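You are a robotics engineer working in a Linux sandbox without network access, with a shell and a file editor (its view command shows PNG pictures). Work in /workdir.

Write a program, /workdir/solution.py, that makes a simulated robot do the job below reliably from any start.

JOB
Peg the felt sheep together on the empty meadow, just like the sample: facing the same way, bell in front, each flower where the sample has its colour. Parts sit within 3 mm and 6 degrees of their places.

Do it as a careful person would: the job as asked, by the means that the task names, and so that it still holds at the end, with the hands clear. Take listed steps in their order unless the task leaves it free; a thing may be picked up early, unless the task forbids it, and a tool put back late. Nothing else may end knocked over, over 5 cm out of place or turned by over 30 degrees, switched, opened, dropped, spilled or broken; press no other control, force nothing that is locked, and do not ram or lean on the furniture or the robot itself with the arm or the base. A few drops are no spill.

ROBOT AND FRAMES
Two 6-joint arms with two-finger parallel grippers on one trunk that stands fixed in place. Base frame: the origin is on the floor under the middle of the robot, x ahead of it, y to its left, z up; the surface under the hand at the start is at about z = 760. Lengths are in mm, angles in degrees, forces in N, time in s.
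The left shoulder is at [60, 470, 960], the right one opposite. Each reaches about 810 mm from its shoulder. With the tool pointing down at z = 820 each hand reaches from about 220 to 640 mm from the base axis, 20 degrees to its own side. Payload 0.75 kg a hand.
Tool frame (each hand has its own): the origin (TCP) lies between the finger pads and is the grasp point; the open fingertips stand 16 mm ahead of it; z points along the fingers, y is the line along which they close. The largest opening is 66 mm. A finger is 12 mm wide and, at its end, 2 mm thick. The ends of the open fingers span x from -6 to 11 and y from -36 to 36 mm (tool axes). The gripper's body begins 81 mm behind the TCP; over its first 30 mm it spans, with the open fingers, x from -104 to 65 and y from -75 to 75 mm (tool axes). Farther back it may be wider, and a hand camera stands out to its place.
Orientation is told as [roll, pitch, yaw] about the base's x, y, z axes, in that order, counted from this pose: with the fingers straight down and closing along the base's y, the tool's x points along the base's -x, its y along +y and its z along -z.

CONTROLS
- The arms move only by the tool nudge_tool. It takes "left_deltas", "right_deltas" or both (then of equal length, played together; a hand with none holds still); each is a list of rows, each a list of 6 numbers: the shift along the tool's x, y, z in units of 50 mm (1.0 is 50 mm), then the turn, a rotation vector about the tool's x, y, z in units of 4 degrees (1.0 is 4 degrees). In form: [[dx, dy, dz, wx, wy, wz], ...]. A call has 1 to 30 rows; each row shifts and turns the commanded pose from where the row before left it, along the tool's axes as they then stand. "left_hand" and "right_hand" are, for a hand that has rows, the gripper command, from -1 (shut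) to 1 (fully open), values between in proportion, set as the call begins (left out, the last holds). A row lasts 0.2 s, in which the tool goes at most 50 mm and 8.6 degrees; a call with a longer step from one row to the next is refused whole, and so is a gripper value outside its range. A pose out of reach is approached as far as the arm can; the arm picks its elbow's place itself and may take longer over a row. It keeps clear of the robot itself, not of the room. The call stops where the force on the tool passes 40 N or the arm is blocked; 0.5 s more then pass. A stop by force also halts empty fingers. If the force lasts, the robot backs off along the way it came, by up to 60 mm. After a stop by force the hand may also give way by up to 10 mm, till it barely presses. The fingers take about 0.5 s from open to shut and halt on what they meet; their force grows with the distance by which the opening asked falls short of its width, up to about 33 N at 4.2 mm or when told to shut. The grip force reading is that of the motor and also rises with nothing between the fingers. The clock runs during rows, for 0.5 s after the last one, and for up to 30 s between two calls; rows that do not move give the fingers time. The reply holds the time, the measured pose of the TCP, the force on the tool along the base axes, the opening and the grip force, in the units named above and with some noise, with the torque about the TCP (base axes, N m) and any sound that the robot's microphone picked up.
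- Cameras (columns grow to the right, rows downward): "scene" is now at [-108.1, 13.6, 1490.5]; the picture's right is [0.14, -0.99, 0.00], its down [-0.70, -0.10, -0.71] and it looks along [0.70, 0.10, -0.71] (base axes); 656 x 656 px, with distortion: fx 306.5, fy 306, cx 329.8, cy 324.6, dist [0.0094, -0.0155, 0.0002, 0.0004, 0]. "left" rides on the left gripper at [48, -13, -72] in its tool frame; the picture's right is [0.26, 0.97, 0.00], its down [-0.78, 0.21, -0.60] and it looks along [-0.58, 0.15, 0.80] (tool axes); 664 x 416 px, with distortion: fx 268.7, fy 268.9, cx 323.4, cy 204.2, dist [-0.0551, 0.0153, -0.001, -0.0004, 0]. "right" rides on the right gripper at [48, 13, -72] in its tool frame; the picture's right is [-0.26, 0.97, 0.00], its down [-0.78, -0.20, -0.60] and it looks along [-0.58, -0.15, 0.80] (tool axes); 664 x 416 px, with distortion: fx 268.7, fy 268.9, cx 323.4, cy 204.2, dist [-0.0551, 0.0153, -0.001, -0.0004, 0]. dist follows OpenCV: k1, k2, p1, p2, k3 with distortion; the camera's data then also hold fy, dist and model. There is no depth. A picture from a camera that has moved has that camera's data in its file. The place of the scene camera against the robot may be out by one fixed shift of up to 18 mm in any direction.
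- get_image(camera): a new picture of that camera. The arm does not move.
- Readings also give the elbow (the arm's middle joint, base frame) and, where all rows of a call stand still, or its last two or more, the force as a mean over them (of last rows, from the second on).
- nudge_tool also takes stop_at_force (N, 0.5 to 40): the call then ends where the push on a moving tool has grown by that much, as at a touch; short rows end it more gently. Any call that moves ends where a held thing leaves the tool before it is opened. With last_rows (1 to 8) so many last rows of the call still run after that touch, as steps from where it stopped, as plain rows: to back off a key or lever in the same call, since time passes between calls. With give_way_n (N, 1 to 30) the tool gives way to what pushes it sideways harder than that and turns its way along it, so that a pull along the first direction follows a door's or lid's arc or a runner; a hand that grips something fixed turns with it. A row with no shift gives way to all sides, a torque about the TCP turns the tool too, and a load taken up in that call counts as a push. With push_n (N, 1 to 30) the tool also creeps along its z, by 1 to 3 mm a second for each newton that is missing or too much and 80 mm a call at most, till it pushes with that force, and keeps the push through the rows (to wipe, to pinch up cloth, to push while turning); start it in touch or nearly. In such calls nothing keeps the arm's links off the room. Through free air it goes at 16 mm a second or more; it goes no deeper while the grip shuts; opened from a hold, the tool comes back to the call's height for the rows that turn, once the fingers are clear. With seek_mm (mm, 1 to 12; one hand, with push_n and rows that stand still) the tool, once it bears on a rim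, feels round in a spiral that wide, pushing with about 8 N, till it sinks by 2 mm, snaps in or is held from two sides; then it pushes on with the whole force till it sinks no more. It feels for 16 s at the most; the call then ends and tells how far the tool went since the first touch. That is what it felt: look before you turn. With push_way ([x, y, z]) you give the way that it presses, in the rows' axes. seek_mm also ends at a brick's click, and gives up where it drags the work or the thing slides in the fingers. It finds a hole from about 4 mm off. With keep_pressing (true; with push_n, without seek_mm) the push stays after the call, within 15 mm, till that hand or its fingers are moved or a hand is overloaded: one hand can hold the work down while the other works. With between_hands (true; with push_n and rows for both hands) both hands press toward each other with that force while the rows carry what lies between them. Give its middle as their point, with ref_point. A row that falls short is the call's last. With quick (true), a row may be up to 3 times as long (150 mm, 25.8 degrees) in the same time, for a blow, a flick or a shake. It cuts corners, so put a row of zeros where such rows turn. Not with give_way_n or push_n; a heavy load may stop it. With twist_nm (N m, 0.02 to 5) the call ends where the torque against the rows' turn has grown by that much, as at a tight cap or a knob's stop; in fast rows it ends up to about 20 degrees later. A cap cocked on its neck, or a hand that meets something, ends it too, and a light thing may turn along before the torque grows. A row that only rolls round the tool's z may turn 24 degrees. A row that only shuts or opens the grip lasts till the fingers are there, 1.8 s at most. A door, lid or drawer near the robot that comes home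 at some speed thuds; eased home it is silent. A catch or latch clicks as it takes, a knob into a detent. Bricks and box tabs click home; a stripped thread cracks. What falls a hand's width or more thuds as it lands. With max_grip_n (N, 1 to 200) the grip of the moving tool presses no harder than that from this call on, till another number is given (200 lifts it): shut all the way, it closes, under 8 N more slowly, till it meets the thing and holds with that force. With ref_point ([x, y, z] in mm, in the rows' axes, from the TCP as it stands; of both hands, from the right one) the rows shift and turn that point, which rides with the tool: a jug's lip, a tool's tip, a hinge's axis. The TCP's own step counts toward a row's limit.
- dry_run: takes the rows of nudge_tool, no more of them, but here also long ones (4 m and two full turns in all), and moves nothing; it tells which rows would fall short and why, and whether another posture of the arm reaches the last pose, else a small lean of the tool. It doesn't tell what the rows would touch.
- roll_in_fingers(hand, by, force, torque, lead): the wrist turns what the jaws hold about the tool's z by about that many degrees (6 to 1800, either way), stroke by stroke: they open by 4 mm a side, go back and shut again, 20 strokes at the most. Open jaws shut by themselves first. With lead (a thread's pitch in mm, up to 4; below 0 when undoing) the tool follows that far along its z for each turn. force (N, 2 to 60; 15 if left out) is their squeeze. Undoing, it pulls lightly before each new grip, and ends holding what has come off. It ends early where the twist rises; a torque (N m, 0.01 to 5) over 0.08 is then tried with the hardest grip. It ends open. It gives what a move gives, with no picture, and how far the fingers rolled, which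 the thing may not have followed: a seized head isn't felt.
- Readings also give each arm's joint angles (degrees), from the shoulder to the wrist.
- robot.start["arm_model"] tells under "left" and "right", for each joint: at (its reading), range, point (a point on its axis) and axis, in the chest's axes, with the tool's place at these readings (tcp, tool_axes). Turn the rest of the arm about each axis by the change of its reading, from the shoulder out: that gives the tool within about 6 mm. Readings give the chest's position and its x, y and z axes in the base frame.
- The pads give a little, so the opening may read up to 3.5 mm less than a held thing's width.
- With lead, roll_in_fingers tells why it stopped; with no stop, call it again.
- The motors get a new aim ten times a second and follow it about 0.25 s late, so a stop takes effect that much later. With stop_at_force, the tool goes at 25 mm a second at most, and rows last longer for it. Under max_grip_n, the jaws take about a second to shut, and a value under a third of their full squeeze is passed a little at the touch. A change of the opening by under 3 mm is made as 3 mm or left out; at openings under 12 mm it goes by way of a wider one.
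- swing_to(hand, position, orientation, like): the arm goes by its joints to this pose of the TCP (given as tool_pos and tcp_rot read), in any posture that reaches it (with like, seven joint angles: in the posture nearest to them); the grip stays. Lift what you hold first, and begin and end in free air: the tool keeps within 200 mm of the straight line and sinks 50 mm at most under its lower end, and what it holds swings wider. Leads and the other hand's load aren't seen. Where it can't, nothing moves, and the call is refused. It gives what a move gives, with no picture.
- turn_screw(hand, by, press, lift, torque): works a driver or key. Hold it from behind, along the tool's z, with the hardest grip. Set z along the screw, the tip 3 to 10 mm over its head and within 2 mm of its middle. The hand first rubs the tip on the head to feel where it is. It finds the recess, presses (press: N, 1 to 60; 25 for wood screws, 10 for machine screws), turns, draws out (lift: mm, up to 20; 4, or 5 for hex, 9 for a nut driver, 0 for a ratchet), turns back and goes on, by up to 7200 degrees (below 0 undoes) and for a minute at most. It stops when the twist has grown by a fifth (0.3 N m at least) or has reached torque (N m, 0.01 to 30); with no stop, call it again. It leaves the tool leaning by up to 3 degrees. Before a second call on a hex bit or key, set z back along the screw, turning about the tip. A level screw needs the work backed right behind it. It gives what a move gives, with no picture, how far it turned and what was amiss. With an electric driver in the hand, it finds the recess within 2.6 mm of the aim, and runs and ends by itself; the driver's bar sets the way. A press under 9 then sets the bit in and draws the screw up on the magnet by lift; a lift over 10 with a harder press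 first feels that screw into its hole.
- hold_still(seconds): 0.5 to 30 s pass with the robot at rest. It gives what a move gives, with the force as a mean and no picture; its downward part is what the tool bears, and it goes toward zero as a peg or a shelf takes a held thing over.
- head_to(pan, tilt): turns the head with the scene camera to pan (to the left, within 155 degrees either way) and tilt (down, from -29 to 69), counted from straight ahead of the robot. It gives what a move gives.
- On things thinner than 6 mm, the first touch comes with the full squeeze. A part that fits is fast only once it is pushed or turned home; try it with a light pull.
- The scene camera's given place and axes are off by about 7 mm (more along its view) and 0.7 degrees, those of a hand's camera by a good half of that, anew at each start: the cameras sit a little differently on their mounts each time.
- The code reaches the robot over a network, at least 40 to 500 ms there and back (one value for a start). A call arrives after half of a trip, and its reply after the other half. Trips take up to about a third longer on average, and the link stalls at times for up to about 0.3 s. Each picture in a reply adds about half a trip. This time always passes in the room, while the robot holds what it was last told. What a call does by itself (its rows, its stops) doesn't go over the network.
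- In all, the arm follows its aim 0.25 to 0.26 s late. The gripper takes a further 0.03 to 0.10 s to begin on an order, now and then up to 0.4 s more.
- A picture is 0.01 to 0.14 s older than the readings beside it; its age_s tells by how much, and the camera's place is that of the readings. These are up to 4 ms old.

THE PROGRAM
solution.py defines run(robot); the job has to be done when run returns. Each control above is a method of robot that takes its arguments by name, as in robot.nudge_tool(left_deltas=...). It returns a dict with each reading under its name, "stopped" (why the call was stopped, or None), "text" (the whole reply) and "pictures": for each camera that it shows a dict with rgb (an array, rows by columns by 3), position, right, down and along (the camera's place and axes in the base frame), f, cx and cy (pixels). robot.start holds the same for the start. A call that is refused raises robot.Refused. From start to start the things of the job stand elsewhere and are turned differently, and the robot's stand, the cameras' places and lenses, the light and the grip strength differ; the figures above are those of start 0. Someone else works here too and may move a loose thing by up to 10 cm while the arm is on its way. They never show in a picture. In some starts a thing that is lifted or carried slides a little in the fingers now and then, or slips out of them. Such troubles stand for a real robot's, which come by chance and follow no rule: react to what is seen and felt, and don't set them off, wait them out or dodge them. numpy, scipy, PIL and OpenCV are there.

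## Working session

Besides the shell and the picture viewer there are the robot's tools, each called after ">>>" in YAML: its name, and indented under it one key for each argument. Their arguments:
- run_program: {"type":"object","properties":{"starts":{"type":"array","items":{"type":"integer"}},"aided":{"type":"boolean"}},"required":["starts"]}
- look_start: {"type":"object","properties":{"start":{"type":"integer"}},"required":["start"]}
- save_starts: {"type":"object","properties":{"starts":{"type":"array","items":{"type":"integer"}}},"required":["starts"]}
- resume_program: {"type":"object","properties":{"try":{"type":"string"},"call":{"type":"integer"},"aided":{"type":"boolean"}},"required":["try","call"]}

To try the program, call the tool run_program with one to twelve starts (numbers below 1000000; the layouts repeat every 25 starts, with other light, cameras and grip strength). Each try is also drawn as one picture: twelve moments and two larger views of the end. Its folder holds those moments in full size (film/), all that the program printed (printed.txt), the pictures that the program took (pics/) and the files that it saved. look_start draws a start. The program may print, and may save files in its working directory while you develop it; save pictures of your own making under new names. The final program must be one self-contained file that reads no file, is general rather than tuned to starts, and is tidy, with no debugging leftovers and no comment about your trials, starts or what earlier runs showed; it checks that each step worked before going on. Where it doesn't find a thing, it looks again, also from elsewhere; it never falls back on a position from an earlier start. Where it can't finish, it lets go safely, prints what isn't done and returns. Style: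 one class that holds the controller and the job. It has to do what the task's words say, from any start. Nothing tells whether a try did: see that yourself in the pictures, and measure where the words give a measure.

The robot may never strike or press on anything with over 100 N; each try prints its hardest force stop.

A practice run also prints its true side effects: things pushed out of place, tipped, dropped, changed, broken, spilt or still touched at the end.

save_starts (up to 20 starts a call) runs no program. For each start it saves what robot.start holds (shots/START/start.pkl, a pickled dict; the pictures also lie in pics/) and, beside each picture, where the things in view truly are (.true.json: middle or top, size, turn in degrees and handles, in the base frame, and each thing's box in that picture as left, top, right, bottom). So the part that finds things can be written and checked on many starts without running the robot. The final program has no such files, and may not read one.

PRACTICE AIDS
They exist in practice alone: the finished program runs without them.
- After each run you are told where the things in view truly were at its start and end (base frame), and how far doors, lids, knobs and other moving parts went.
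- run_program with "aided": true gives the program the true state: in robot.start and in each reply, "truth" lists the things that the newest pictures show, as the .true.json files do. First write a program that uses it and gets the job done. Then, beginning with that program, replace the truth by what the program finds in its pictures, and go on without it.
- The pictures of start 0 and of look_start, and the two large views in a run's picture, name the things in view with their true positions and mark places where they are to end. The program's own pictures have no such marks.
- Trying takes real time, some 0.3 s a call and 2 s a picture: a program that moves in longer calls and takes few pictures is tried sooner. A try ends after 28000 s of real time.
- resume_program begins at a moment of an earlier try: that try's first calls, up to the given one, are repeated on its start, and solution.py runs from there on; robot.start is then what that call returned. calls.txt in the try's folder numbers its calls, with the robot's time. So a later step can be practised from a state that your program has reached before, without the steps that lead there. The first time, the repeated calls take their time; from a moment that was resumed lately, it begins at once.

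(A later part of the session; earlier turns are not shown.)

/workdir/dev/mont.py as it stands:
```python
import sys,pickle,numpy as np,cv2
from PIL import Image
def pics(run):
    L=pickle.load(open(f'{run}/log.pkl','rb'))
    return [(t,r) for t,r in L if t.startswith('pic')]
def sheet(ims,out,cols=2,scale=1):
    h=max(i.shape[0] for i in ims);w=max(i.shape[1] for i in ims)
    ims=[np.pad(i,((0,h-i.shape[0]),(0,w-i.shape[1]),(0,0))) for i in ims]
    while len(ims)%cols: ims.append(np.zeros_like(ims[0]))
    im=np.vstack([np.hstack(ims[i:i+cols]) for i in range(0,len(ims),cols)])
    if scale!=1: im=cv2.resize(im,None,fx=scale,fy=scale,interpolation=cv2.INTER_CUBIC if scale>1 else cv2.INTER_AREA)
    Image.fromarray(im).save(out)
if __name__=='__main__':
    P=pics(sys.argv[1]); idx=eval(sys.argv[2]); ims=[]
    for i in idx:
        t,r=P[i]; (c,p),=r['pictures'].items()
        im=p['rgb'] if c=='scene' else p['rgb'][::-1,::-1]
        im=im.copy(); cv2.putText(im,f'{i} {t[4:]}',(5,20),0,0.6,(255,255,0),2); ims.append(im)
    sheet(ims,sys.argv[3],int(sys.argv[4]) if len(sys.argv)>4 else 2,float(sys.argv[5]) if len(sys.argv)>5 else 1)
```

```bash
cd /workdir && cat src/c_vision.py; ls src
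```

```text
# ---------------------------------------------------------------- pictures

def given_camera(picture):
    pose = shift(*picture["position"])
    pose[:3, :3] = Rotation.from_matrix(np.c_[picture["right"], picture["down"], picture["along"]]).as_matrix()
    return pose


def make_view(picture, pose):
    """A picture with its camera's pose, colour-balanced on the table's wood."""
    rgb = cv2.GaussianBlur(picture["rgb"].astype(np.float32), (0, 0), 0.6)
    sample = rgb[::4, ::4].reshape(-1, 3)
    red, green, blue = sample.T + 1
    wood = (red > 70) & (red > 1.05 * green) & (red < 1.45 * green) & (green > 1.05 * blue) & (green < 1.5 * blue)
    if wood.sum() > 200:
        bright = sample[wood][green[wood] >= np.percentile(green[wood], 40)]
        rgb *= WOOD_COLOUR / np.median(bright, 0)
    lens = np.array([[picture["f"], 0, picture["cx"]], [0, picture.get("fy", picture["f"]), picture["cy"]], [0, 0, 1]])
    return Record(rgb=rgb, pose=pose, lens=lens, dist=np.array(picture.get("dist", np.zeros(5)), float),
                  size=np.array(rgb.shape[1::-1]), maps={}, fingers=[])


def to_pixels(view, local):
    """Pixels of points given in the camera's axes; far outside for what the lens cannot see."""
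    x, y = np.moveaxis(local[..., :2] / np.maximum(local[..., 2:], 1.0), -1, 0)
    k1, k2, p1, p2, k3 = view.dist
    r2 = np.minimum(x * x + y * y, 2.5)
    gain = 1 + r2 * (k1 + r2 * (k2 + r2 * k3))
    bent = np.stack([x * gain + 2 * p1 * x * y + p2 * (r2 + 2 * x * x),
                     y * gain + 2 * p2 * x * y + p1 * (r2 + 2 * y * y)], -1)
    return bent * view.lens[[0, 1], [0, 1]] + view.lens[:2, 2]


def project(view, points):
    return to_pixels(view, carry(inv(view.pose), points))


def rays(view, pixels):
    flat = cv2.undistortPointsIter(np.asarray(pixels, float).reshape(-1, 1, 2), view.lens, view.dist,
                                   None, None, (3, 20, 1e-6)).reshape(-1, 2)
    ways = np.c_[flat, np.ones(len(flat))] @ view.pose[:3, :3].T
    return ways / norm(ways)[:, None]


def on_level(view, pixels, height):
    """Where the rays through these pixels meet a level plane."""
    ways, eye = rays(view, pixels), view.pose[:3, 3]
    return eye + ways * ((height - eye[2]) / np.minimum(ways[:, 2], -1e-3))[:, None]


def in_picture(view, pixels, margin=0.0):
    return np.all((pixels >= margin) & (pixels <= view.size - 1 - margin), -1)


def sample(image, pixels):
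    pixels = pixels.astype(np.float32)
    return cv2.remap(image, pixels[..., 0], pixels[..., 1], cv2.INTER_LINEAR, borderMode=cv2.BORDER_REPLICATE)


def ramp(value, zero, one):
    return np.clip((value - zero) / (one - zero), 0, 1)


def likeness(view, stuff):
    """How much each pixel looks like this stuff, from 0 to 1."""
    if stuff not in view.maps:
        if stuff.startswith("not "):
            view.maps[stuff] = 1 - likeness(view, stuff[4:])
        else:
            red, green, blue = cv2.split(view.rgb)
            total = red + green + blue + 20
            view.maps[stuff] = LOOKS[stuff](
                Record(light=(total - 20) / 3, warm=(red - blue) / total, rosy=(red - green) / total,
                       lime=(green - blue) / total)).astype(np.float32)
    return view.maps[stuff]


def dark(light, zero, one):
    return ramp(np.log(light + 5), np.log(zero + 5), np.log(one + 5))


def darker_than_around(light, size):
    around = cv2.morphologyEx(light, cv2.MORPH_CLOSE, np.ones((size, size), np.uint8))
    return (light + 4) / (around + 4)


WOOD_COLOUR = np.array([200.0, 160.0, 130.0], np.float32)
LOOKS = {
    "finger": lambda c: dark(c.light, 150, 45),
    "black": lambda c: dark(c.light, 170, 35) * ramp(np.hypot(c.rosy - 0.04, c.lime - 0.03), 0.16, 0.05),
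    "wool": lambda c: ramp(c.light, 50, 130) * ramp(np.abs(c.warm - 0.02), 0.15, 0.04) * ramp(np.abs(c.rosy - 0.02), 0.11, 0.05),
    "white": lambda c: dark(c.light, 50, 150) * ramp(np.hypot(c.rosy - 0.03, c.lime - 0.03), 0.13, 0.04),
    "grass": lambda c: ramp(c.rosy, 0.0, -0.1) * ramp(c.lime, 0.05, 0.12) * ramp(c.light, 30, 60),
    "red": lambda c: ramp(c.rosy, 0.16, 0.3) * ramp(np.abs(c.lime), 0.13, 0.08),
    "gold": lambda c: ramp(c.lime, 0.1, 0.19) * ramp(c.rosy, -0.02, 0.03),
    "peg": lambda c: ramp(c.lime, 0.05, 0.105) * ramp(c.rosy, 0.02, 0.06) * ramp(c.light, 20, 40),
    "skin": lambda c: ramp(c.rosy - 1.5 * c.lime, 0.02, 0.09) * ramp(c.light, 60, 110) * ramp(c.rosy, 0.26, 0.2) * ramp(c.warm, 0.0, 0.04),
    "pit": lambda c: ramp(darker_than_around(c.light, 25), 0.85, 0.35),
    "stem": lambda c: dark(c.light, 130, 35) * ramp(c.rosy, 0.03, -0.04) * ramp(c.lime, 0.0, 0.06),
    "yellow": lambda c: ramp(c.lime, 0.14, 0.26) * ramp(c.rosy, 0.19, 0.13) * ramp(c.rosy, -0.06, -0.02),
    "orange": lambda c: ramp(c.lime, 0.09, 0.14) * ramp(c.rosy, 0.16, 0.23),
    "pink": lambda c: ramp(c.lime, 0.01, -0.05) * ramp(c.rosy, 0.1, 0.17),
    "blue": lambda c: ramp(c.warm, -0.04, -0.17) * ramp(c.light, 30, 55),
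}


# ---------------------------------------------------------------- fitting shapes to pictures

def hit_depths(eye, ways, pose, piece):
    """How far each ray goes before it enters a convex piece; infinite where it misses."""
    eye, ways = carry(inv(pose), eye), ways @ pose[:3, :3]
    depths = np.full(len(ways), np.inf)
    ahead = ways @ (piece.centre - eye)
    near = np.flatnonzero(np.sum((piece.centre - eye) ** 2) - ahead ** 2 < piece.radius ** 2)
    if len(near):
        slope = ways[near] @ piece.planes[:, :3].T
        cross = -(piece.planes[:, :3] @ eye + piece.planes[:, 3]) / np.where(np.abs(slope) < 1e-9, 1e-9, slope)
        enter = np.where(slope < 0, cross, 0.0).max(1)
        leave = np.where(slope >= 0, cross, np.inf).min(1)
        depths[near] = np.where(enter < leave, enter, np.inf)
    return depths


def hidden(eye, points, scene):
    """Which of these points something in the scene hides from the eye."""
    depth = norm(points - eye)
    ways = (points - eye) / depth[:, None]
    result = np.zeros(len(points), bool)
    for thing in scene:
        for piece in thing.shape:
            if piece.solid:
                result |= hit_depths(eye, ways, thing.pose, piece) < depth - 1.5
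    return result


def outline(view, thing, scene, spacing=2.5):
    """Points on the outlines of a thing's pieces which nothing in the scene hides."""
    eye = view.pose[:3, 3]
    found = []
    for index, piece in enumerate(thing.shape):
        points = carry(thing.pose, piece.points)
        local = carry(inv(view.pose), points)
        if piece.stuff is None or local[:, 2].min() < 15:
            continue
        if piece.facing is not None and angle_between(thing.pose[:3, :3] @ piece.facing, eye - points[0]) > 76:
            continue
        pixels = to_pixels(view, local)
        ring = cv2.convexHull(pixels.astype(np.float32), returnPoints=False)[:, 0]
        side = np.roll(pixels[ring], -1, 0) - pixels[ring]
        ends = np.cumsum(norm(side))
        count = int(np.clip(ends[-1] / spacing, 10, 120))
        at = (np.arange(count) + 0.5) * ends[-1] / count
        k = np.searchsorted(ends, at)
        share = ((ends[k] - at) / norm(side)[k])[:, None]
        normals = side[k, ::-1] * [1, -1] / norm(side)[k, None]
        width = np.ptp(pixels[ring] @ normals.T, axis=0)
        found.append(np.c_[points[ring[k]] * share + points[np.roll(ring, -1)[k]] * (1 - share),
                           normals, width, np.full(count, index)])
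    found = np.concatenate(found + [np.zeros((0, 7))])
    pixels = project(view, found[:, :3])
    keep = in_picture(view, pixels, 4) & (found[:, 2] > thing.floor)
    found, pixels = found[keep], pixels[keep]
    points, normals, owner = found[:, :3], found[:, 3:5], found[:, 6].astype(int)
    stuff = np.array([piece.stuff or "" for piece in thing.shape])[owner]
    keep = np.ones(len(points), bool)
    if len(points):
        ways = rays(view, np.r_[pixels - normals, pixels + 2 * normals])
        depth = np.tile(norm(points - eye), 2)
        behind, beyond = np.full(len(points), np.inf), np.full(len(points), "", object)
        for other in scene:
            for index, piece in enumerate(other.shape):
                if piece.solid:
                    hits = hit_depths(eye, ways, other.pose, piece)
                    if other is thing:
                        hits[np.tile(owner == index, 2)] = np.inf
                        hits[np.tile([p.facing is not None and p.on == index for p in thing.shape], 1)[
                            np.tile(owner, 2)]] = np.inf
                    keep &= ~np.any((hits < depth - 1.5).reshape(2, -1), 0)
                    closer = hits[len(points):] < behind
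                    behind[closer], beyond[closer] = hits[len(points):][closer], piece.like
        keep &= beyond != stuff
    return Record(points=points[keep], pixels=pixels[keep], normals=normals[keep], width=found[keep, 5],
                  owner=owner[keep], stuff=stuff[keep])


def find_edges(view, line, search):
    """For each outline point: how far out the picture's edge lies, and how clear it is.

    Wool takes on the colour of what is round it, so any change of colour may be its edge."""
    steps = np.arange(-search - 4, search + 4.01, 0.5)
    spots = line.pixels[:, None] + steps[None, :, None] * line.normals[:, None]
    alike = np.zeros(spots.shape[:2])
    for stuff in set(line.stuff):
        alike[line.stuff == stuff] = sample(likeness(view, stuff), spots[line.stuff == stuff])
    colours, at = sample(view.rgb, spots), np.arange(8, len(steps) - 8)
    clear, contrast = (sum(values[:, at - k] - values[:, at + k] for k in range(1, 6)) / 5 for values in (alike, colours))
    woolly = line.stuff == "wool"
    clear[woolly] = np.maximum(clear[woolly], 0.3 * ramp(norm(contrast[woolly]), 15, 80))
    best = np.argmax(clear * (1 - 0.4 * (steps[at] / search) ** 2), 1)
    rows = np.arange(len(best))
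    colours = colours[rows[:, None], at[best, None] + np.arange(-5, 6)]
    inner, outer = colours[:, :2].mean(1), colours[:, -2:].mean(1)
    inside = np.einsum("nkc,nc->nk", colours - outer[:, None], inner - outer) / (
        np.sum((inner - outer) ** 2, 1)[:, None] + 1)
    offset = steps[at[best]] + 0.5 * np.clip(inside, -0.1, 1.1).sum(1) - 2.75
    return offset, ramp(clear[rows, best], 0.08, 0.3) * ramp(norm(inner - outer), 8, 25)


def motion_rows(view, line, frame):
    """How far the outline points move outward in the picture per mm and degree of this frame."""
    local = carry(inv(view.pose), line.points)
    pull = np.c_[line.normals, -np.sum(line.normals * local[:, :2], 1) / local[:, 2]]
    pull = pull * (view.lens[0, 0] / local[:, 2:]) @ view.pose[:3, :3].T @ frame[:3, :3]
    return np.c_[pull, np.radians(np.cross(carry(inv(frame), line.points), pull))]


def fit(views, things, others=(), searches=(8, 4, 2.5, 2), rig=None):
    """Move the things, each within its doubt, till their outlines lie on the pictures' edges.

    A rig moves the views too: it has a doubt for each of its numbers, and gives the views' poses from them.
    Each thing is left with its match (the share of its outline that was found), its count of outline points
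    and its spread."""
    doubts = np.concatenate([thing.doubt for thing in things] + ([rig.doubt] if rig else []))
    begin = [thing.pose for thing in things]
    pivots = [thing.pose @ thing.pivot for thing in things]
    state, own = np.zeros(len(doubts)), 6 * len(things)
    if rig:
        nudged = [rig.poses(0.01 * step) for step in np.eye(len(rig.doubt))]
        levers = [np.array([untwist(inv(pose) @ moved[v]) for moved in nudged]).T / 0.01
                  for v, pose in enumerate(rig.poses(state[own:]))]
    for search in searches:
        rows, notes = [np.zeros((0, len(state)))], [np.zeros((0, 5))]
        for v, view in enumerate(views):
            scene = list(things) + list(others) + list(view.fingers)
            for t, thing in enumerate(things):
                line = outline(view, thing, scene)
                if len(line.points):
                    block = np.zeros((len(line.points), len(state)))
                    block[:, 6 * t:6 * t + 6] = motion_rows(view, line, pivots[t] @ twist(state[6 * t:6 * t + 6]))
                    if rig:
                        block[:, own:] = -motion_rows(view, line, view.pose) @ levers[v]
                    nearness = ramp(norm(line.points - view.pose[:3, 3]), 160, 70)
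                    trust = np.array([piece.trust for piece in thing.shape])[line.owner] ** (1 + nearness)
                    rows.append(block)
                    notes.append(np.stack([*find_edges(view, line, search), trust, np.full(len(block), t), line.owner], 1))
        rows = np.concatenate(rows)
        offsets, clear, trust, owners, pieces = np.concatenate(notes).T
        step = np.zeros(len(state))
        for slack in np.geomspace(search, max(search / 4, 0.7), 5):
            weight = clear * trust / (1 + ((offsets - rows @ step) / slack) ** 2 * np.minimum(trust, 1)) ** 2
            normal = rows.T @ (rows * weight[:, None]) + np.diag(doubts ** -2.0)
            step = np.linalg.solve(normal, rows.T @ (weight * offsets) - state / doubts ** 2)
        state += step
        for t, thing in enumerate(things):
            thing.pose = pivots[t] @ twist(state[6 * t:6 * t + 6]) @ inv(pivots[t]) @ begin[t]
        if rig:
            rig.state = state[own:]
            for view, pose in zip(views, rig.poses(rig.state)):
                view.pose = pose
    found = np.minimum(2 * clear, 1) * (np.abs(offsets - rows @ step) * np.sqrt(np.minimum(trust, 1)) < 1.3)
    spread = np.linalg.inv(normal)
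    for t, thing in enumerate(things):
        mine = owners == t
        thing.count = int(mine.sum())
        thing.match = float(found[mine].sum() / max(thing.count, 1))
        thing.found = np.bincount(pieces[mine].astype(int), found[mine], len(thing.shape))
        thing.seen = np.bincount(pieces[mine].astype(int), minlength=len(thing.shape))
        thing.spread = spread[6 * t:6 * t + 6, 6 * t:6 * t + 6]
        thing.moved = state[6 * t:6 * t + 6]


def loose_rig(views, centre, doubt):
    """A rig in which each view but the first may shift, and turn about a centre."""
    begin = [view.pose for view in views]
    return Record(doubt=np.tile(doubt, len(views) - 1), poses=lambda state: begin[:1] + [
        shift(*centre) @ twist(six) @ shift(*-centre) @ pose for six, pose in zip(state.reshape(-1, 6), begin[1:])])


def slide(view, thing, scene, reach):
    """The shift in the picture, up to reach pixels, that best puts a thing's outline on its edges, and its score."""
    line = outline(view, thing, scene)
    if len(line.points) < 8:
        return np.zeros(2), 0.0
    steps = np.arange(-reach, reach + 0.1, 1.0 if reach < 12 else 1.5)
    shifts = np.stack(np.meshgrid(steps, steps), -1).reshape(-1, 2)
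    weight = np.sqrt([thing.shape[index].trust for index in line.owner])
    across = line.normals * np.clip(line.width / 3, 0.8, 1.8)[:, None]
    score = np.zeros(len(shifts))
    for stuff in set(line.stuff):
        mine = line.stuff == stuff
        inner, outer = (sample(likeness(view, stuff), (line.pixels + way * across)[mine] + shifts[:, None])
                        for way in (-1, 1))
        score += (inner - outer) @ weight[mine] / (weight.sum() + 10)
    best = np.argmax(score * (1 - 0.25 * (norm(shifts) / reach) ** 2))
    return shifts[best], score[best]


def search(view, thing, poses, reach, scene=()):
    """Try a thing at these poses, each slid level by up to reach mm; the slid poses with their scores."""
    tried = []
    for pose in poses:
        trial = place(thing.shape, pose, floor=thing.floor)
        middle = (pose @ thing.pivot)[:3, 3]
        pixels = reach * view.lens[0, 0] / norm(middle - view.pose[:3, 3])
        step, score = slide(view, trial, [trial, *scene, *view.fingers], np.clip(pixels, 2, 40))
        moved = on_level(view, project(view, [middle]) + step, middle[2])[0] - middle
        tried.append(Record(pose=shift(*moved) @ pose, score=score))
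    return tried


def green_patches(view):
    """Rough poses of the green patches that may be a meadow, the most like an empty one first."""
    mask = cv2.morphologyEx((likeness(view, "grass") > 0.4).astype(np.uint8), cv2.MORPH_CLOSE, np.ones((3, 3)))
    count, labels = cv2.connectedComponents(mask)
    patches = []
    for label in range(1, count):
        pixels = np.argwhere(labels == label)[:, ::-1]
        if len(pixels) > 40:
            spots = on_level(view, pixels, TABLE + MEADOW_TOP)[:, :2]
            squares, axes = np.linalg.eigh(np.cov(spots.T))
            fill = min(len(pixels) / (cv2.contourArea(cv2.convexHull(pixels)) + 1), 1)
            middle = spots.mean(0)
            if 120 < middle[0] < 900 and abs(middle[1]) < 600:
                patches.append(Record(pose=shift(*middle, TABLE) @ turn("z", heading(axes[:, 1])),
                                      misfit=norm(2 * np.sqrt(np.abs(squares)) - [52, 70]) + 60 * (1 - fill)))
    return sorted(patches, key=lambda patch: patch.misfit)


def unblocked(view):
    """A map of the pixels that the robot does not cover."""
    if "unblocked" not in view.maps:
        grid = np.stack(np.meshgrid(np.arange(4, view.size[0], 8), np.arange(4, view.size[1], 8)), -1)
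        ways, eye = rays(view, grid), view.pose[:3, 3]
        free = ~hidden(eye, eye + 900 * ways, view.fingers).reshape(grid.shape[:2])
        view.maps["unblocked"] = cv2.resize(cv2.erode(free.astype(np.float32), np.ones((3, 3))), tuple(view.size))
    return view.maps["unblocked"]


def sight(view, points):
    """How well a view shows these points: the more, the nearer they are; zero where it does not."""
    pixels = project(view, points)
    free = sample(unblocked(view), pixels.reshape(-1, pixels.shape[-2], 2)).reshape(pixels.shape[:-1])
    return free * in_picture(view, pixels, 3) * np.minimum(300 / norm(points - view.pose[:3, 3]), 2) ** 2


def vote(views, stuff, points):
    """How well the views agree that this stuff is at each of these points."""
    votes, weights = 0.0, 0.15
    for view in views:
        weight = sight(view, points)
        votes = votes + weight * np.sqrt(sample(likeness(view, stuff), project(view, points)))
        weights = weights + weight
    return (votes / weights) ** 2


def spots_of(views, stuff, height, radius, step=2.5):
    """Places on a level where the views agree on a blob of this stuff, the clearest first."""
    grid = np.stack(np.broadcast_arrays(np.arange(140, 880, step)[:, None], np.arange(-450, 450, step), height), -1)
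    votes = vote(views, stuff, grid)
    blobs = ndimage.gaussian_filter(votes, 0.65 * radius / step) - ndimage.gaussian_filter(votes, 1.8 * radius / step)
    peaks = (blobs == ndimage.maximum_filter(blobs, int(2 * radius / step) | 1)) & (blobs > 0.03)
    return grid[peaks][np.argsort(-blobs[peaks])]


def best_views(views, point, scene, count=5):
    """The views that show the place round a point best."""
    points = point + np.r_[np.zeros((1, 3)), ring(18, count=4)]
    worth = [np.mean(sight(view, points) * (1 - 0.9 * hidden(view.pose[:3, 3], points, scene))) for view in views]
    return [views[k] for k in np.argsort(worth)[::-1][:count] if worth[k] > 0.12]


def rate(views, thing, scene):
    """How well a fitted thing explains the pictures, from 0 to 1."""
    contrast = [slide(view, thing, [thing, *scene, *view.fingers], 1)[1] for view in views]
    return float(np.sqrt(thing.match * max(np.mean(contrast), 0)))


def recognise(views, shape, poses, scene, floor=-np.inf, doubt=(5, 5, 1.5, 2, 2, 12), reach=8):
    """The shape fitted from the likeliest of these poses, with its rating."""
    tries = []
    if views:
        tried = [search(view, place(shape, None, floor=floor), poses, reach, scene) for view in views[:3]]
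        for trials in sorted(zip(*tried), key=lambda trials: -sum(trial.score for trial in trials))[:3]:
            thing = place(shape, max(trials, key=lambda trial: trial.score).pose, doubt, floor)
            fit(views, [thing], scene, (7, 4, 2.5, 2))
            thing.rating = rate(views, thing, scene)
            tries.append(thing)
    return max(tries, key=lambda thing: thing.rating, default=Record(rating=0.0))
a_geom.py
b_shapes.py
c_vision.py
e_motion.py
f_survey.py
g_plan.py
h_job.py
```

```bash
cd /workdir && cat dev/ed.py dev/mk.sh dev/trace.py dev/n1.py; ls dev runs
```

```text
def sub(f,a,b):
    s=open(f).read();assert s.count(a)==1,(f,a,s.count(a));open(f,'w').write(s.replace(a,b))
def between(f,a,b,new):
    s=open(f).read();assert s.count(a)==1,(f,a,s.count(a));i=s.index(a);j=s.index(b,i+1) if b else len(s);open(f,'w').write(s[:i]+new+s[j:])
A,B,C,E,F,G,H=['/workdir/src/'+n+'.py' for n in 'a_geom b_shapes c_vision e_motion f_survey g_plan h_job'.split()]
#!/bin/bash
cd /workdir; cat src/*.py dev/logger.py $1 > solution.py; python3 -c "import ast;ast.parse(open('solution.py').read())"
import time,traceback
NOTES=open('notes.txt','w')
def say(*a): print(*a,file=NOTES,flush=True)
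def lean(P): return angle_between(P[:3,2],np.array(DOWN))
def hook(name,after=None,before=None):
    old=getattr(SheepBuilder,name)
    def new(b,*a,**k):
        if before: before(b,*a)
        r=old(b,*a,**k)
        if after: after(b,r,*a)
        return r
    setattr(SheepBuilder,name,new)
def _look(b,v,hand): v.index=sum(t.startswith('pic') for t,_ in b.robot.log)-1;b.lastview=v
hook('look',_look)
def T_(b): return f"[t{b.robot.last['t']:.0f} c{len(b.robot.log)}]"
def keep(b):
    r=b.robot;b.robot=None;lv=b.__dict__.pop('lastview',None);s=dumps(b);b.robot=r;b.lastview=lv
    r.states.append((len(r.log),s))
def _adv(b,seat): keep(b);b.robot.save();say(T_(b),'SEAT',seat.kind,b.seats.index(seat),'try',seat.tries)
hook('advance',before=_adv)
hook('pick',before=lambda b,w:say(T_(b),' pick',w.part.kind,w.hand,f'lean {lean(w.pose):.0f}/{lean(w.part.pose@w.pose):.0f} w {w.width:.1f} cost {w.cost:.1f}','rest' if w.rest else '',w.part.pose[:3,3].round()),after=lambda b,r,w:r or say('  moved'))
_rec=recognise
def recognise(views,shape,poses,scene,*a,**k):
    r=_rec(views,shape,poses,scene,*a,**k);recognise.last=r;return r
_spot=SheepBuilder.spot
def spot(b,views,part,*a):
    p=part.pose
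    try: _spot(b,views,part,*a)
    finally:
        f=recognise.last;say(f'  spot r {f.rating:.2f} m {f.match:.2f} n {f.count}',difference(f.pose,p).round(1));snap(b.robot,'spot '+part.kind,views,[f],b.scene_round(p[:3,3],part),(p@part.pivot)[:3,3])
SheepBuilder.spot=spot
def _grip(b,r,hand,opening):
    if opening==0: say(T_(b),'  grip',b.arms[hand].opening,b.robot.last[hand+'_grip_force'],'F',b.robot.last[hand+'_force'],'q',b.arms[hand].joints.round())
    elif abs(b.arms[hand].opening-min(opening,66))>2: say('  open',opening,b.arms[hand].opening)
hook('grip',_grip)
def _hold0(b,hand): b.h0=b.arms[hand].holds.in_hand
def _hold(b,r,hand):
    p=b.arms[hand].holds;say('  hold',untwist(inv(p.pivot)@inv(b.h0)@p.in_hand@p.pivot).round(1),b.arms[hand].opening);snap(b.robot,'hold '+p.kind,[b.lastview],[p],[],(p.pose@p.pivot)[:3,3])
hook('check_hold',_hold,_hold0)
hook('held_way',lambda b,w,*a:say(f'  onward {w.cost:.1f}',getattr(w,'rest',None) and (w.rest.pose[:3,3].round(),bool(w.rest.seat))))
def _meas0(b,hand,seat,part): b.m0=(seat_pose(seat),getattr(part,'in_hand',None));b.cur=(seat,part)
def truth_of(b,kind): return [(t['centre'],t['yaw'],t['tilt']) for t in (b.robot.truth or []) if kind in t['name']]
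def _meas(b,views,hand,seat,part):
    held=b.arms[hand].holds;rel=untwist(inv(seat_pose(seat)@shift(*seat.tip)@shift(z=seat.depth*bool(held)))@part.pose@shift(*seat.tip))
    say(T_(b),f'  meas m {part.match:.2f} n {part.count} seat',difference(seat_pose(seat),b.m0[0]).round(1),*(['hand',untwist(inv(part.pivot)@inv(b.m0[1])@part.in_hand@part.pivot).round(1)] if held else []),'rel',rel.round(1))
    snap(b.robot,('meas ' if held else 'left ')+part.kind,views,[seat.base.part,part]+[t for t in b.group_of(seat) if t is not seat.base.part and t is not part],[],mouth(seat,8))
hook('measure',_meas,_meas0)
def _edge(b,r,hand,point,targets,*a):
    say('   edge',(carry(b.tool_at(hand),point)-targets[-1]).round(1),'dz',round(targets[-1][2]-targets[0][2],1),'F',b.robot.last[hand+'_force'])
hook('edge',_edge)
def _rub0(b,*a): b.c0=len(b.robot.log)
hook('rub',lambda b,r,hand,seat,*a:say('   RUB',seat.kind,a,'calls',len(b.robot.log)-b.c0-2,b.tip_offset(hand,seat).round(1),'F',b.robot.last[hand+'_force'],'sag',b.arms[hand].sag.round(1)),_rub0)
hook('insert',lambda b,r,hand,seat,sym:say('  DONE',seat.kind,np.round(seat_error(seat,b.cur[1].pose),1),f'm {b.cur[1].match:.2f}'))
hook('viewpoint',lambda b,r,*a:say(f'  view {r[1]:.1f}'))
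hook('let_go',before=lambda b:say(T_(b),'LETGO',{h:(a.opening,bool(a.holds)) for h,a in b.arms.items()}))
def _stock(b,views,*a):
    say(T_(b),'STOCK',''.join('#' if s.part else '.' for s in b.seats),[(p.kind,round(getattr(p,'rating',0),2)) for p in b.loose if getattr(p,'rating',0)<.5],'missing',[k for k in KINDS if b.wanted(k)>0]);b.robot.save()
hook('take_stock',_stock)
_ti=Trouble.__init__
def _tinit(s,*a): _ti(s,*a);say('TROUBLE',*a)
Trouble.__init__=_tinit
class Quit(BaseException): pass
LIMIT=3
def _att(b,*a):
    if sum(s.tries for s in b.seats)-sum(bool(s.part) for s in b.seats)>LIMIT+4: raise Quit
hook('attempt',before=_att)
_run=run;_print=print
def run(robot):
    global print
    R=Logged(robot);t0=time.time()
    print=lambda *a,**k:_print(*a,**k) if k else _print(*a,file=NOTES,flush=True)
    try: _run(R)
    except Quit: say('QUIT')
    except Exception: say(traceback.format_exc())
    finally: say('END',R.last['t'],time.time()-t0);R.save()
import sys,re,glob
for f in sorted(glob.glob(f'/workdir/runs/{sys.argv[1]}*/notes.txt')):
    out=[];rub=0
    for l in open(f):
        if 'SEAT' in l: m=re.match(r'\[t(\d+) c(\d+)\] SEAT (\w+)',l);out.append(f'\n  c{m[2]} {m[3]}' if out and ('!' in out[-1] or 'STOCK' in out[-1]) else f'| c{m[2]} {m[3]}')
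        elif ' pick ' in l: m=re.search(r'pick (\w+) (\w+) lean (\S+) w \S+ cost (\S+) (rest)?',l);out.append(f'{m[2][0].upper()}{m[3]}'+(f'~{m[1]}' if m[5] else ''))
        elif 'RUB' in l: out.append('r')
        elif 'DONE' in l: out.append(re.sub(r'\s+',' ',l[l.index('['):l.index(']')+1]))
        elif 'TROUBLE' in l: out.append('!'+l[8:].strip()[:70])
        elif 'moved' in l: out.append('MOVED')
        elif 'STOCK' in l: out.append(l[l.index('STOCK'):].strip().replace("'",''))
        elif 'END' in l or 'QUIT' in l or 'Error' in l or 'finished' in l or 'not done' in l: out.append(l.strip()[:150])
    print(f.split('/')[-2],' '.join(out).replace('r r','rr').replace('r r','rr'))
dev:
b1.py
b2.py
b3.py
base0.py
crop.py
dry.py
e1.py
e10.py
e11.py
e12.py
e2.py
e3.py
e4.py
e5.py
e6.py
e7.py
e8.py
e9.py
ed.py
f1.py
f2.pkl
f2.py
f3.py
f3_body.pkl
f3_collar.pkl
f3_ear.pkl
f3_flower.pkl
f3_head.pkl
f3_leg.pkl
f3_tuft.pkl
f4.py
f5.py
f6.py
g1.py
g2.py
g3.py
j1.py
j2.py
j3.py
k1.py
k2.py
k3.py
k4.py
k5.py
k6.py
k7.py
kin.py
lib.py
lib_head.txt
logger.py
mk.sh
mont.py
n1.py
p1.py
p2.py
p3.py
p4.py
plot.py
pnp.pkl
q1.py
q2.py
q3.py
res.py
s1.py
t1.py
t10.py
t11.py
t2.py
t3.py
t4.py
t5.py
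t6.py
t7.py
t8.py
t9.py
tr.py
tr2.py
trace.py
v1.py
v2.py
vis0.py

runs:
002_start1
004_start5
005_start4
005_start5
006_start5
007_start5
008_start5
009_start5
010_start5
011_start5
012_start20
013_start0
013_start1
013_start10
013_start11
013_start2
013_start3
013_start4
013_start5
013_start6
013_start7
013_start8
013_start9
014_start0
014_start2
014_start5
014_start6
015_start0
015_start2
015_start5
015_start6
016_start2
016_start5
017_start0
017_start11
017_start2
017_start4
017_start5
017_start6
018_start0
018_start5
019_start0
019_start11
019_start2
019_start4
019_start5
019_start6
020_start0
021_start0
022_start0
```

```bash
cd /workdir && cat dev/dry.py dev/log*.py 2>/dev/null | head -220; cat dev/tr2.py dev/v1.py
```

```text
import sys,pickle,json,os,numpy as np
os.makedirs('/tmp/dry',exist_ok=True);os.chdir('/tmp/dry')
exec(compile(open('/workdir/solution.py').read(),'/workdir/solution.py','exec'))
def kind_of(n): return n.split()[0] if 'flower' in n else 'meadow' if 'meadow' in n else n.split()[-1]
class Dry:
    Refused=RuntimeError
    def __init__(s,n):
        s.start=pickle.load(open(f'/workdir/shots/{n}/start.pkl','rb')); s.start['truth']=json.load(open(f'/workdir/shots/{n}/pics/000_scene.true.json'))['things']
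        s.r=dict(s.start,stopped=None); s.p={h:read_pose(s.start,h) for h in HANDS}; s.n=0;s.k=0;s.rows=0;s.width=20
        s.arm={h:arm_geometry(s.start,h) for h in HANDS};s.q={h:inverse(s.arm[h],s.p[h]) for h in HANDS}
    def nudge_tool(s,**kw):
        s.n+=1;s.r['t']+=.5
        for h in HANDS:
            for row in kw.get(h+'_deltas',[]):
                d=np.array(row)*[50,50,50,4,4,4]; assert norm(d[:3])<=50 and norm(d[3:])<=8.6; s.p[h]=s.p[h]@twist(d);s.rows+=1;s.r['t']+=.2
                c=inverse(s.arm[h],s.p[h])-JOINT_SAG;assert np.isfinite(c).all();s.q[h]=np.clip(s.q[h],c-JOINT_FRICTION,c+JOINT_FRICTION)
            P=forward(s.arm[h],s.q[h])[2];s.r[h+'_joint angles']=np.insert(s.q[h],2,0)
            if h+'_hand' in kw: s.r[h+'_gripper_width']=33*(1+kw[h+'_hand']) or s.width
            s.r[h+'_tool_pos']=P[:3,3]; s.r[h+'_tcp_rot']=Rotation.from_matrix((P@turn('y',180))[:3,:3]).as_euler('xyz',degrees=True)
        return dict(s.r)
    def head_to(s,**k): return dict(s.r)
    def get_image(s,camera): s.k+=1; p=dict(s.start['pictures'][camera]);p['rgb']=p['rgb']*0+128; return {'pictures':{camera:p}}
d=Dry(int(sys.argv[1]))
def begin(b):
    for h in HANDS: b.park(h)
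    for t in d.start['truth']:
        kind=kind_of(t['name']);P=shift(t['centre'][0],t['centre'][1],760 if kind=='ear' else t['foot_top_z'][0])@turn('z',t['yaw'])
        if kind=='ear': P=P@turn('z',-6.6)@shift(0,-15.5,0.6)@turn('x',-28.4)@turn('y',-12.6)
        if kind=='meadow': b.ground.part=place(MEADOW,P);continue
        th=place(SHAPES[kind],P,floor=776 if kind in RACKED else -np.inf);th.kind=kind;b.loose.append(th)
    b.find_rack();b.stages=sheep_seats(b.ground,COLOURS,0);b.seats=sum(b.stages,[]);b.table=[t.pose[:2,3] for t in b.things]
SheepBuilder.begin=begin;SheepBuilder.take_stock=lambda b,v:None
LIKELY=-1
_fit=fit
def fit(views,things,others=(),searches=(2,),rig=None):
    _fit(views,things,others,searches[-1:],rig)
    for t in things: t.match=1
def rp(b,views,kind,poses,*a,**k): t=place(SHAPES[kind],b.lastrest.pose);t.kind=kind;t.rating=1;return t
SheepBuilder.recognise_part=rp
hook('put_down',before=lambda b,h,r:setattr(b,'lastrest',r))
hook('pick',before=lambda b,w:setattr(d,'width',w.width))
def search(view,thing,poses,reach,scene=()): return [Record(pose=p,score=0) for p in poses]
def rate(*a): return .5
run(d); _print('calls',d.n,'rows',d.rows,'pics',d.k)


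import pickle
np.set_printoptions(precision=2,suppress=True,linewidth=180)
def plain(t): return dict(pose=t.pose.copy(),floor=t.floor,shape=t.shape,kind=getattr(t,'kind',''))
def snap(R,tag,views,things,others,point): R.extra.append((tag,[dict(pose=v.pose.copy(),fingers=[plain(f) for f in v.fingers],index=v.index) for v in views],[plain(t) for t in things],[plain(t) for t in others],np.array(point)))
class Logged:
    def __init__(s,robot): s.r=robot; s.start=robot.start; s.Refused=robot.Refused; s.log=[]; s.tag=''; s.last=robot.start; s.extra=[]; s.states=[]; s.truth=robot.start.get('truth')
    def __getattr__(s,name):
        def call(**kw):
            r=getattr(s.r,name)(**kw)
            if r.get('truth'): s.truth=r['truth']
            if name=='get_image': s.log.append(('pic '+s.tag,dict(r,pictures={h:{k:v for k,v in p.items() if k!='rgb'} for h,p in r['pictures'].items()})))
            else:
                s.last=r; s.log.append((name,dict(r,args=kw)))
                if r.get('stopped'): print('   STOPPED',len(s.log),r['stopped'])
            return r
        return call
    def save(s): pickle.dump(s.log,open('log.pkl','wb')); pickle.dump(s.extra,open('extra.pkl','wb')); pickle.dump(s.states,open('states.pkl','wb'))
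CAL5={'left':([-0.52,0,0.31,2.16,0.58,0.39],[-10.99,0.04,4.29,0.34,0.32,-0.08],[48.5,-13,-72.2,-31.2,-24,72.4]),
      'right':([-1.81,-0.08,0.4,3.2,2.85,0.94],[-3.38,5.59,-8.75,-0.09,-0.24,0.1],[48.5,12.8,-72.8,-25.7,-33.4,100.8])}
def cal5(b):
    for h,(q,m,n) in CAL5.items(): b.arms[h].offsets=np.array(q); b.arms[h].mount=shift(*m[:3])@twist(n)@twist([0,0,0]+m[3:])
import io
class Pick(pickle.Pickler):
    def persistent_id(s,o): return o.__name__ if o is Thing or o is SheepBuilder else None
class Unpick(pickle.Unpickler):
    def persistent_load(s,name): return globals()[name]
def dumps(o): f=io.BytesIO();Pick(f).dump(o);return f.getvalue()
def loads(s): return Unpick(io.BytesIO(s)).load()
exec(open('dev/lib.py').read())
L=load(sys.argv[1]);last={};a=int(sys.argv[3]) if len(sys.argv)>3 else 0;b=int(sys.argv[4]) if len(sys.argv)>4 else 9999;seen=set()
for k,(t,r) in enumerate(L):
    for x in r.get('truth') or []:
        if any(w in x['name'] for w in sys.argv[2].split(',')):
            key=(x['name'],tuple(x['centre']),x['yaw'],x['tilt'])
            if key not in seen and a<=k+1<=b: print(k+1,x['name'].split()[-1],x['centre'],'yaw',x['yaw'],'tilt',x['tilt'],x.get('foot_top_z'))
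            seen.add(key)
exec(open('dev/lib.py').read())
S=snaps(sys.argv[1],lambda t,i:eval(sys.argv[2]))
a=int(sys.argv[3]) if len(sys.argv)>3 else 0;b=int(sys.argv[4]) if len(sys.argv)>4 else 999
print(len(S),[(s.tag,s.views[0].index) for s in S[a:b]])
snapsheet(S[a:b],'v_a.png',cols=6,mm=int(sys.argv[5]) if len(sys.argv)>5 else 80,px=250,raw=len(sys.argv)>6)
```

```bash
cd /workdir && python3 dev/n1.py 019; cat dev/lib.py | head -60; cat dev/res.py
```

```text
019_start0 STOCK ............... [] missing [] 
  c33 pink R25/25 rrrr [1.3 0.5] | c98 pink R25/25 r [0.4 1.3] | c132 blue R25/25 rr [0.8 0.4] | c179 yellow R25/25 r [0.7 1.9] | c212 orange L25/25 r [0.4 1.9] | c246 leg R25/25 r [0.6 0.5] | c281 leg R25/26 r [1.1 0.8] | c317 leg R35/35 r [1.2 0.3] | c351 leg R35/35 r [0.6 0.1] | c386 body L40/39 r [1.4 0.6] | c423 tuft R15/14 r [1.5 1.4] | c460 collar R20/19 r [0.5 3.5] | c494 head R20/19 r [1.4 1.8] | c529 ear L30/6~ear | c550 ear R25/25 r [2.3 7.6] | c587 ear L45/22~ear | c607 ear R15/45 rrr [1.7 9.3] | c661 tuft L50/50 r [0.3 0.5] the sheep is finished END 1440.9 2108.549708366394
019_start11 STOCK ............... [(leg, 0.48), (leg, 0.44), (leg, 0.47)] missing [] 
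  c32 leg L45/45 rr [0.5 0.4] | c79 leg R45/43 r [0.7 0.9] | c115 orange R35/35 r [0.1 1.5] | c149 blue R40/40 r [0.3 1.4] | c185 leg L35/35 r [0.4 0.4] | c221 leg L30/29 r [1.3 2. ] | c256 leg L35/33 rrr [0.7 1.2] | c315 pink L25/25 r [1. 4.5] | c351 yellow L20/20 r [1.4 2.6] | c386 body R0/2~body | c407 body L40/40 r [4.4 8. ] !the body part does not sit well STOCK .#######....... [(tuft, 0.49), (tuft, 0.48), (leg, 0.34)] missing [] 
  c467 leg !no leg part is in reach STOCK ..##..##....... [(body, 0.5), (tuft, 0.48), (tuft, 0.48), (leg, 0.45)] missing [] QUIT END 1089.7 1423.8108487129211
019_start2 STOCK ............... [(ear, 0.45)] missing [] 
  c34 yellow R40/40 r [0.3 0.2] | c67 pink R30/30 r [1.1 1. ] | c102 leg R25/25 r [0.6 0.5] | c136 leg R30/30 rrrr [0.2 1.9] | c206 blue R20/20 r [1. 2.4] | c240 orange R10/10 r [1.1 2.3] | c274 leg R35/35 r [0.4 0.2] | c309 leg R35/35 r [0.4 0.1] | c343 body R20/18 rr !the right arm cannot reach !the right arm cannot reach !the right arm cannot reach !the right arm cannot reach STOCK #########...... [(ear, 0.41)] missing [] 
  c411 tuft R30/28 r [1.8 0.7] | c444 collar R35/34 r [1.5 2. ] | c476 head R30/29 r [0.6 2. ] | c514 ear R39/47 !the right arm was stopped: stopped in row 9 (right hand): the held thi STOCK #########.##... [(tuft, 0.38), (ear, 0.34)] missing [] 
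  c551 tuft !no tuft part is in reach STOCK ############... [(ear, 0.48), (ear, 0.33)] missing [] 
  c573 ear R40/22 r [0.7 0.6] !the ear part does not sit well STOCK ############... [(ear, 0.41)] missing [] 
  c650 ear R30/14~ear | c670 ear L60/34 r [1.4 8.3] | c706 ear !no ear part is in reach STOCK #########.##... [(tuft, 0.38)] missing [] QUIT END 1732.2 2258.477096557617
019_start4 STOCK ............... [(leg, 0.45), (leg, 0.5), (leg, 0.47), (leg, 0.42)] missing [] 
  c32 yellow L35/35 rr [0.8 1.6] | c73 pink L25/25 rrrrr [0.1 0.1] !the pink part does not sit well STOCK #.............. [] missing [] 
  c177 pink !no pink part is in reach STOCK #.............. [] missing [] 
  c199 pink !no pink part is in reach STOCK #.............. [] missing [] 
  c221 pink !no pink part is in reach STOCK #.............. [] missing [] 
  c243 pink !no pink part is in reach STOCK #.............. [] missing [] 
  c265 pink !no pink part is in reach STOCK #.............. [] missing [] 
  c287 pink !no pink part is in reach STOCK #.............. [] missing [] QUIT END 776.1 925.7097189426422
019_start5 STOCK ............... [(leg, 0.45), (leg, 0.46)] missing [] 
  c33 orange R0/1 r [0.7 0.4] | c65 blue R0/1 r [0.5 2.1] | c96 pink R0/1 r [1.7 2. ] | c132 yellow R5/4 rr [1.7 2.9] | c175 leg R0/1 !the right arm has no free way r [2.1 3.1] STOCK ####........... [(leg, 0.48), (tuft, 0.46), (leg, 0.5)] missing [] 
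  c234 leg R0/1 r [1. 2.5] | c270 leg R0/1 r [1.3 0.8] | c307 leg R0/1 r [2.7 0.2] | c343 leg R0/2 !the right arm has no free way r [2.3 2.8] STOCK #######........ [(tuft, 0.46), (leg, 0.44)] missing [] 
  c404 leg R0/1 !the right arm has no free way r [1. 1.1] STOCK #######........ [(tuft, 0.48), (leg, 0.5)] missing [] 
  c461 leg R0/0 !the right arm has no free way r [1.2 0.8] STOCK #######........ [(tuft, 0.5)] missing [] 
  c517 leg R0/0 !the right arm has no free way r [1.8 1.2] STOCK #######........ [(tuft, 0.48), (leg, 0.5)] missing [] 
  c573 leg R0/1 !the right arm has no free way rrr [3.3 3.4] STOCK #######........ [(tuft, 0.47), (leg, 0.33)] missing [] 
  c653 leg !no leg part is in reach STOCK #######........ [(tuft, 0.48), (leg, 0.34)] missing [] QUIT END 1454.2 1965.8999149799347
019_start6 STOCK ............... [(leg, 0.44), (leg, 0.46), (leg, 0.43), (ear, 0.48)] missing [] 
  c32 yellow L45/45 r [0.5 1.8] | c68 leg R35/35 r [0.5 0.2] | c104 leg R35/35 r [0.5 1.3] | c143 pink L35/35 r [1.4 2.6] | c178 blue R30/30 r [0.8 2.5] | c214 leg R30/31 r [0.3 0.5] | c251 leg R35/36 r [1. 1.1] | c288 orange R20/20 rr [0.7 1.9] | c330 body R25/25 r [2.5 1.3] | c365 tuft L45/45 r [2. 1.1] | c401 collar R0/1~collar !the collar part has nowhere to go STOCK ##########..... [(ear, 0.47), (tuft, 0.48)] missing [] 
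  c447 collar R40/39 r [1. 1.8] | c485 head R40/39 r [1. 2.3] | c520 ear L55/29 r [2.4 8.8] | c558 ear L60/31~ear | c583 ear R15/18~ear | c607 ear R30/15~ear | c630 ear R30/12~ear | c650 ear R30/8~ear | c673 ear R30/13~ear QUIT END 1595.5 2212.393431186676
import sys,pickle,glob,json,time
import numpy as np,cv2
from PIL import Image
np.set_printoptions(precision=2,suppress=True,linewidth=180)
_src=''.join(open(_f).read() for _f in sorted(glob.glob('/workdir/src/*.py')))
open('/tmp/all_src.py','w').write(_src); exec(compile(_src,'/tmp/all_src.py','exec'))
sys.path.insert(0,'/workdir/dev')
from mont import sheet
def load(run): return pickle.load(open(f'/workdir/runs/{run}/log.pkl','rb'))
class Lazy(dict):
    def __init__(s,p,f): super().__init__(p);s.f=f
    def __missing__(s,k): return np.array(Image.open(s.f))[...,:3]
def shots(run):
    """(tag, camera, picture, last reading)"""
    out=[];last=None;L=load(run)
    F=sorted(glob.glob(f'/workdir/runs/{run}/pics/*.png'),key=lambda f:int(f.split('/')[-1].split('_')[0]));F=F[3:] if F[2].split('/')[-1][:3]==F[0].split('/')[-1][:3] else F
    for t,r in L:
        if t.startswith('pic'):
            (h,p),=r['pictures'].items(); out.append((t[4:],h,Lazy(p,F[len(out)]),last))
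        elif 'left_tool_pos' in r: last=r
    return out
def draw(view,things,others=(),zoom=4,size=None,centre=None,label='',search=2.5,flip=True):
    lines=[outline(view,t,list(things)+list(others)+list(getattr(view,'fingers',()))) for t in things]
    allp=np.concatenate([l.pixels for l in lines]+[np.zeros((0,2))])
    if not len(allp): allp=np.array([view.size/2])
    c=(allp.min(0)+allp.max(0))/2 if centre is None else np.array(centre)
    if size is None: size=np.ptp(allp,axis=0)+30
    size=np.broadcast_to(size,2)
    o=c-size/2
    M=np.array([[zoom,0,-o[0]*zoom],[0,zoom,-o[1]*zoom]])
    im=cv2.warpAffine(np.clip(view.rgb,0,255),M,tuple(int(x) for x in size*zoom),flags=cv2.INTER_CUBIC)
    im=(255*(np.clip(im,0,255)/255)**0.75).astype(np.uint8)
    for l in lines:
        if not len(l.pixels): continue
        off,w=find_edges(view,l,search)
        for p,n,d,k in zip(l.pixels,l.normals,off,w):
            a=((p-o)*zoom*8).astype(int);b=((p+n*d-o)*zoom*8).astype(int)
            if k>0.2: cv2.line(im,tuple(a),tuple(b),(255,255,0),1,cv2.LINE_AA,3)
            cv2.circle(im,tuple(a),8,(0,255,255) if k>0.2 else (255,0,0),-1,cv2.LINE_AA,3)
    if flip: im=im[::-1,::-1].copy()
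    cv2.putText(im,label,(3,14),0,0.45,(255,255,255),3);cv2.putText(im,label,(3,14),0,0.45,(0,0,160),1)
    return im
def flat_pts(view,px):
    return cv2.undistortPointsIter(np.asarray(px,float).reshape(-1,1,2),view.lens,view.dist,None,None,(3,20,1e-6)).reshape(-1,2)
def hull_dist(local,pts):
    p=local[:,:2]/local[:,2:]
    r=p[cv2.convexHull((p*1000).astype(np.float32),returnPoints=False)[:,0]]
    s=np.roll(r,-1,0)-r; n=s[:,::-1]*[1,-1]/norm(s)[:,None]
    return (pts@n.T-np.sum(r*n,1)).max(1)
class Light:
    """stand-in for piece() that skips the hull planes"""
    def __enter__(s):
        g=globals(); s.old=g['piece']; g['piece']=lambda points,*a,**k:Record(points=np.array(points,float),centre=0)
    def __exit__(s,*a): globals()['piece']=s.old
def shape_fit(build,par,sig,views,searches=(6,3,2),verbose=True):
    """build(dict)->list over views of (camera pose,[things],[others]); par: dict name->value(s); sig: dict name->sigma"""
    names=list(sig); sizes=[np.size(par[k]) for k in names]
    x0=np.concatenate([np.ravel(par[k]) for k in names]).astype(float); s0=np.concatenate([np.broadcast_to(np.ravel(sig[k]),n) for k,n in zip(names,sizes)]).astype(float)
    def unpack(x):
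        d=dict(par);i=0
def restore(robot,run,call):
    b=loads(dict(pickle.load(open(f'/workdir/runs/{run}/states.pkl','rb')))[call]);b.robot=R=Logged(robot);R.last={'t':0};b.note(R.nudge_tool(left_deltas=[[0.]*6]));return b
def true(b,word,near=None):
    T=[t for t in b.robot.truth or [] if word in t['name']]
    if near is not None: T=sorted(T,key=lambda t:norm(t['centre']-near))[:1]
    return [(t['centre'],t['yaw'],t['tilt']) for t in T]
def extra(r): return [l for l in r['text'].split('\n') if not l.startswith(('left_','right_','chest','head','t:'))]
```

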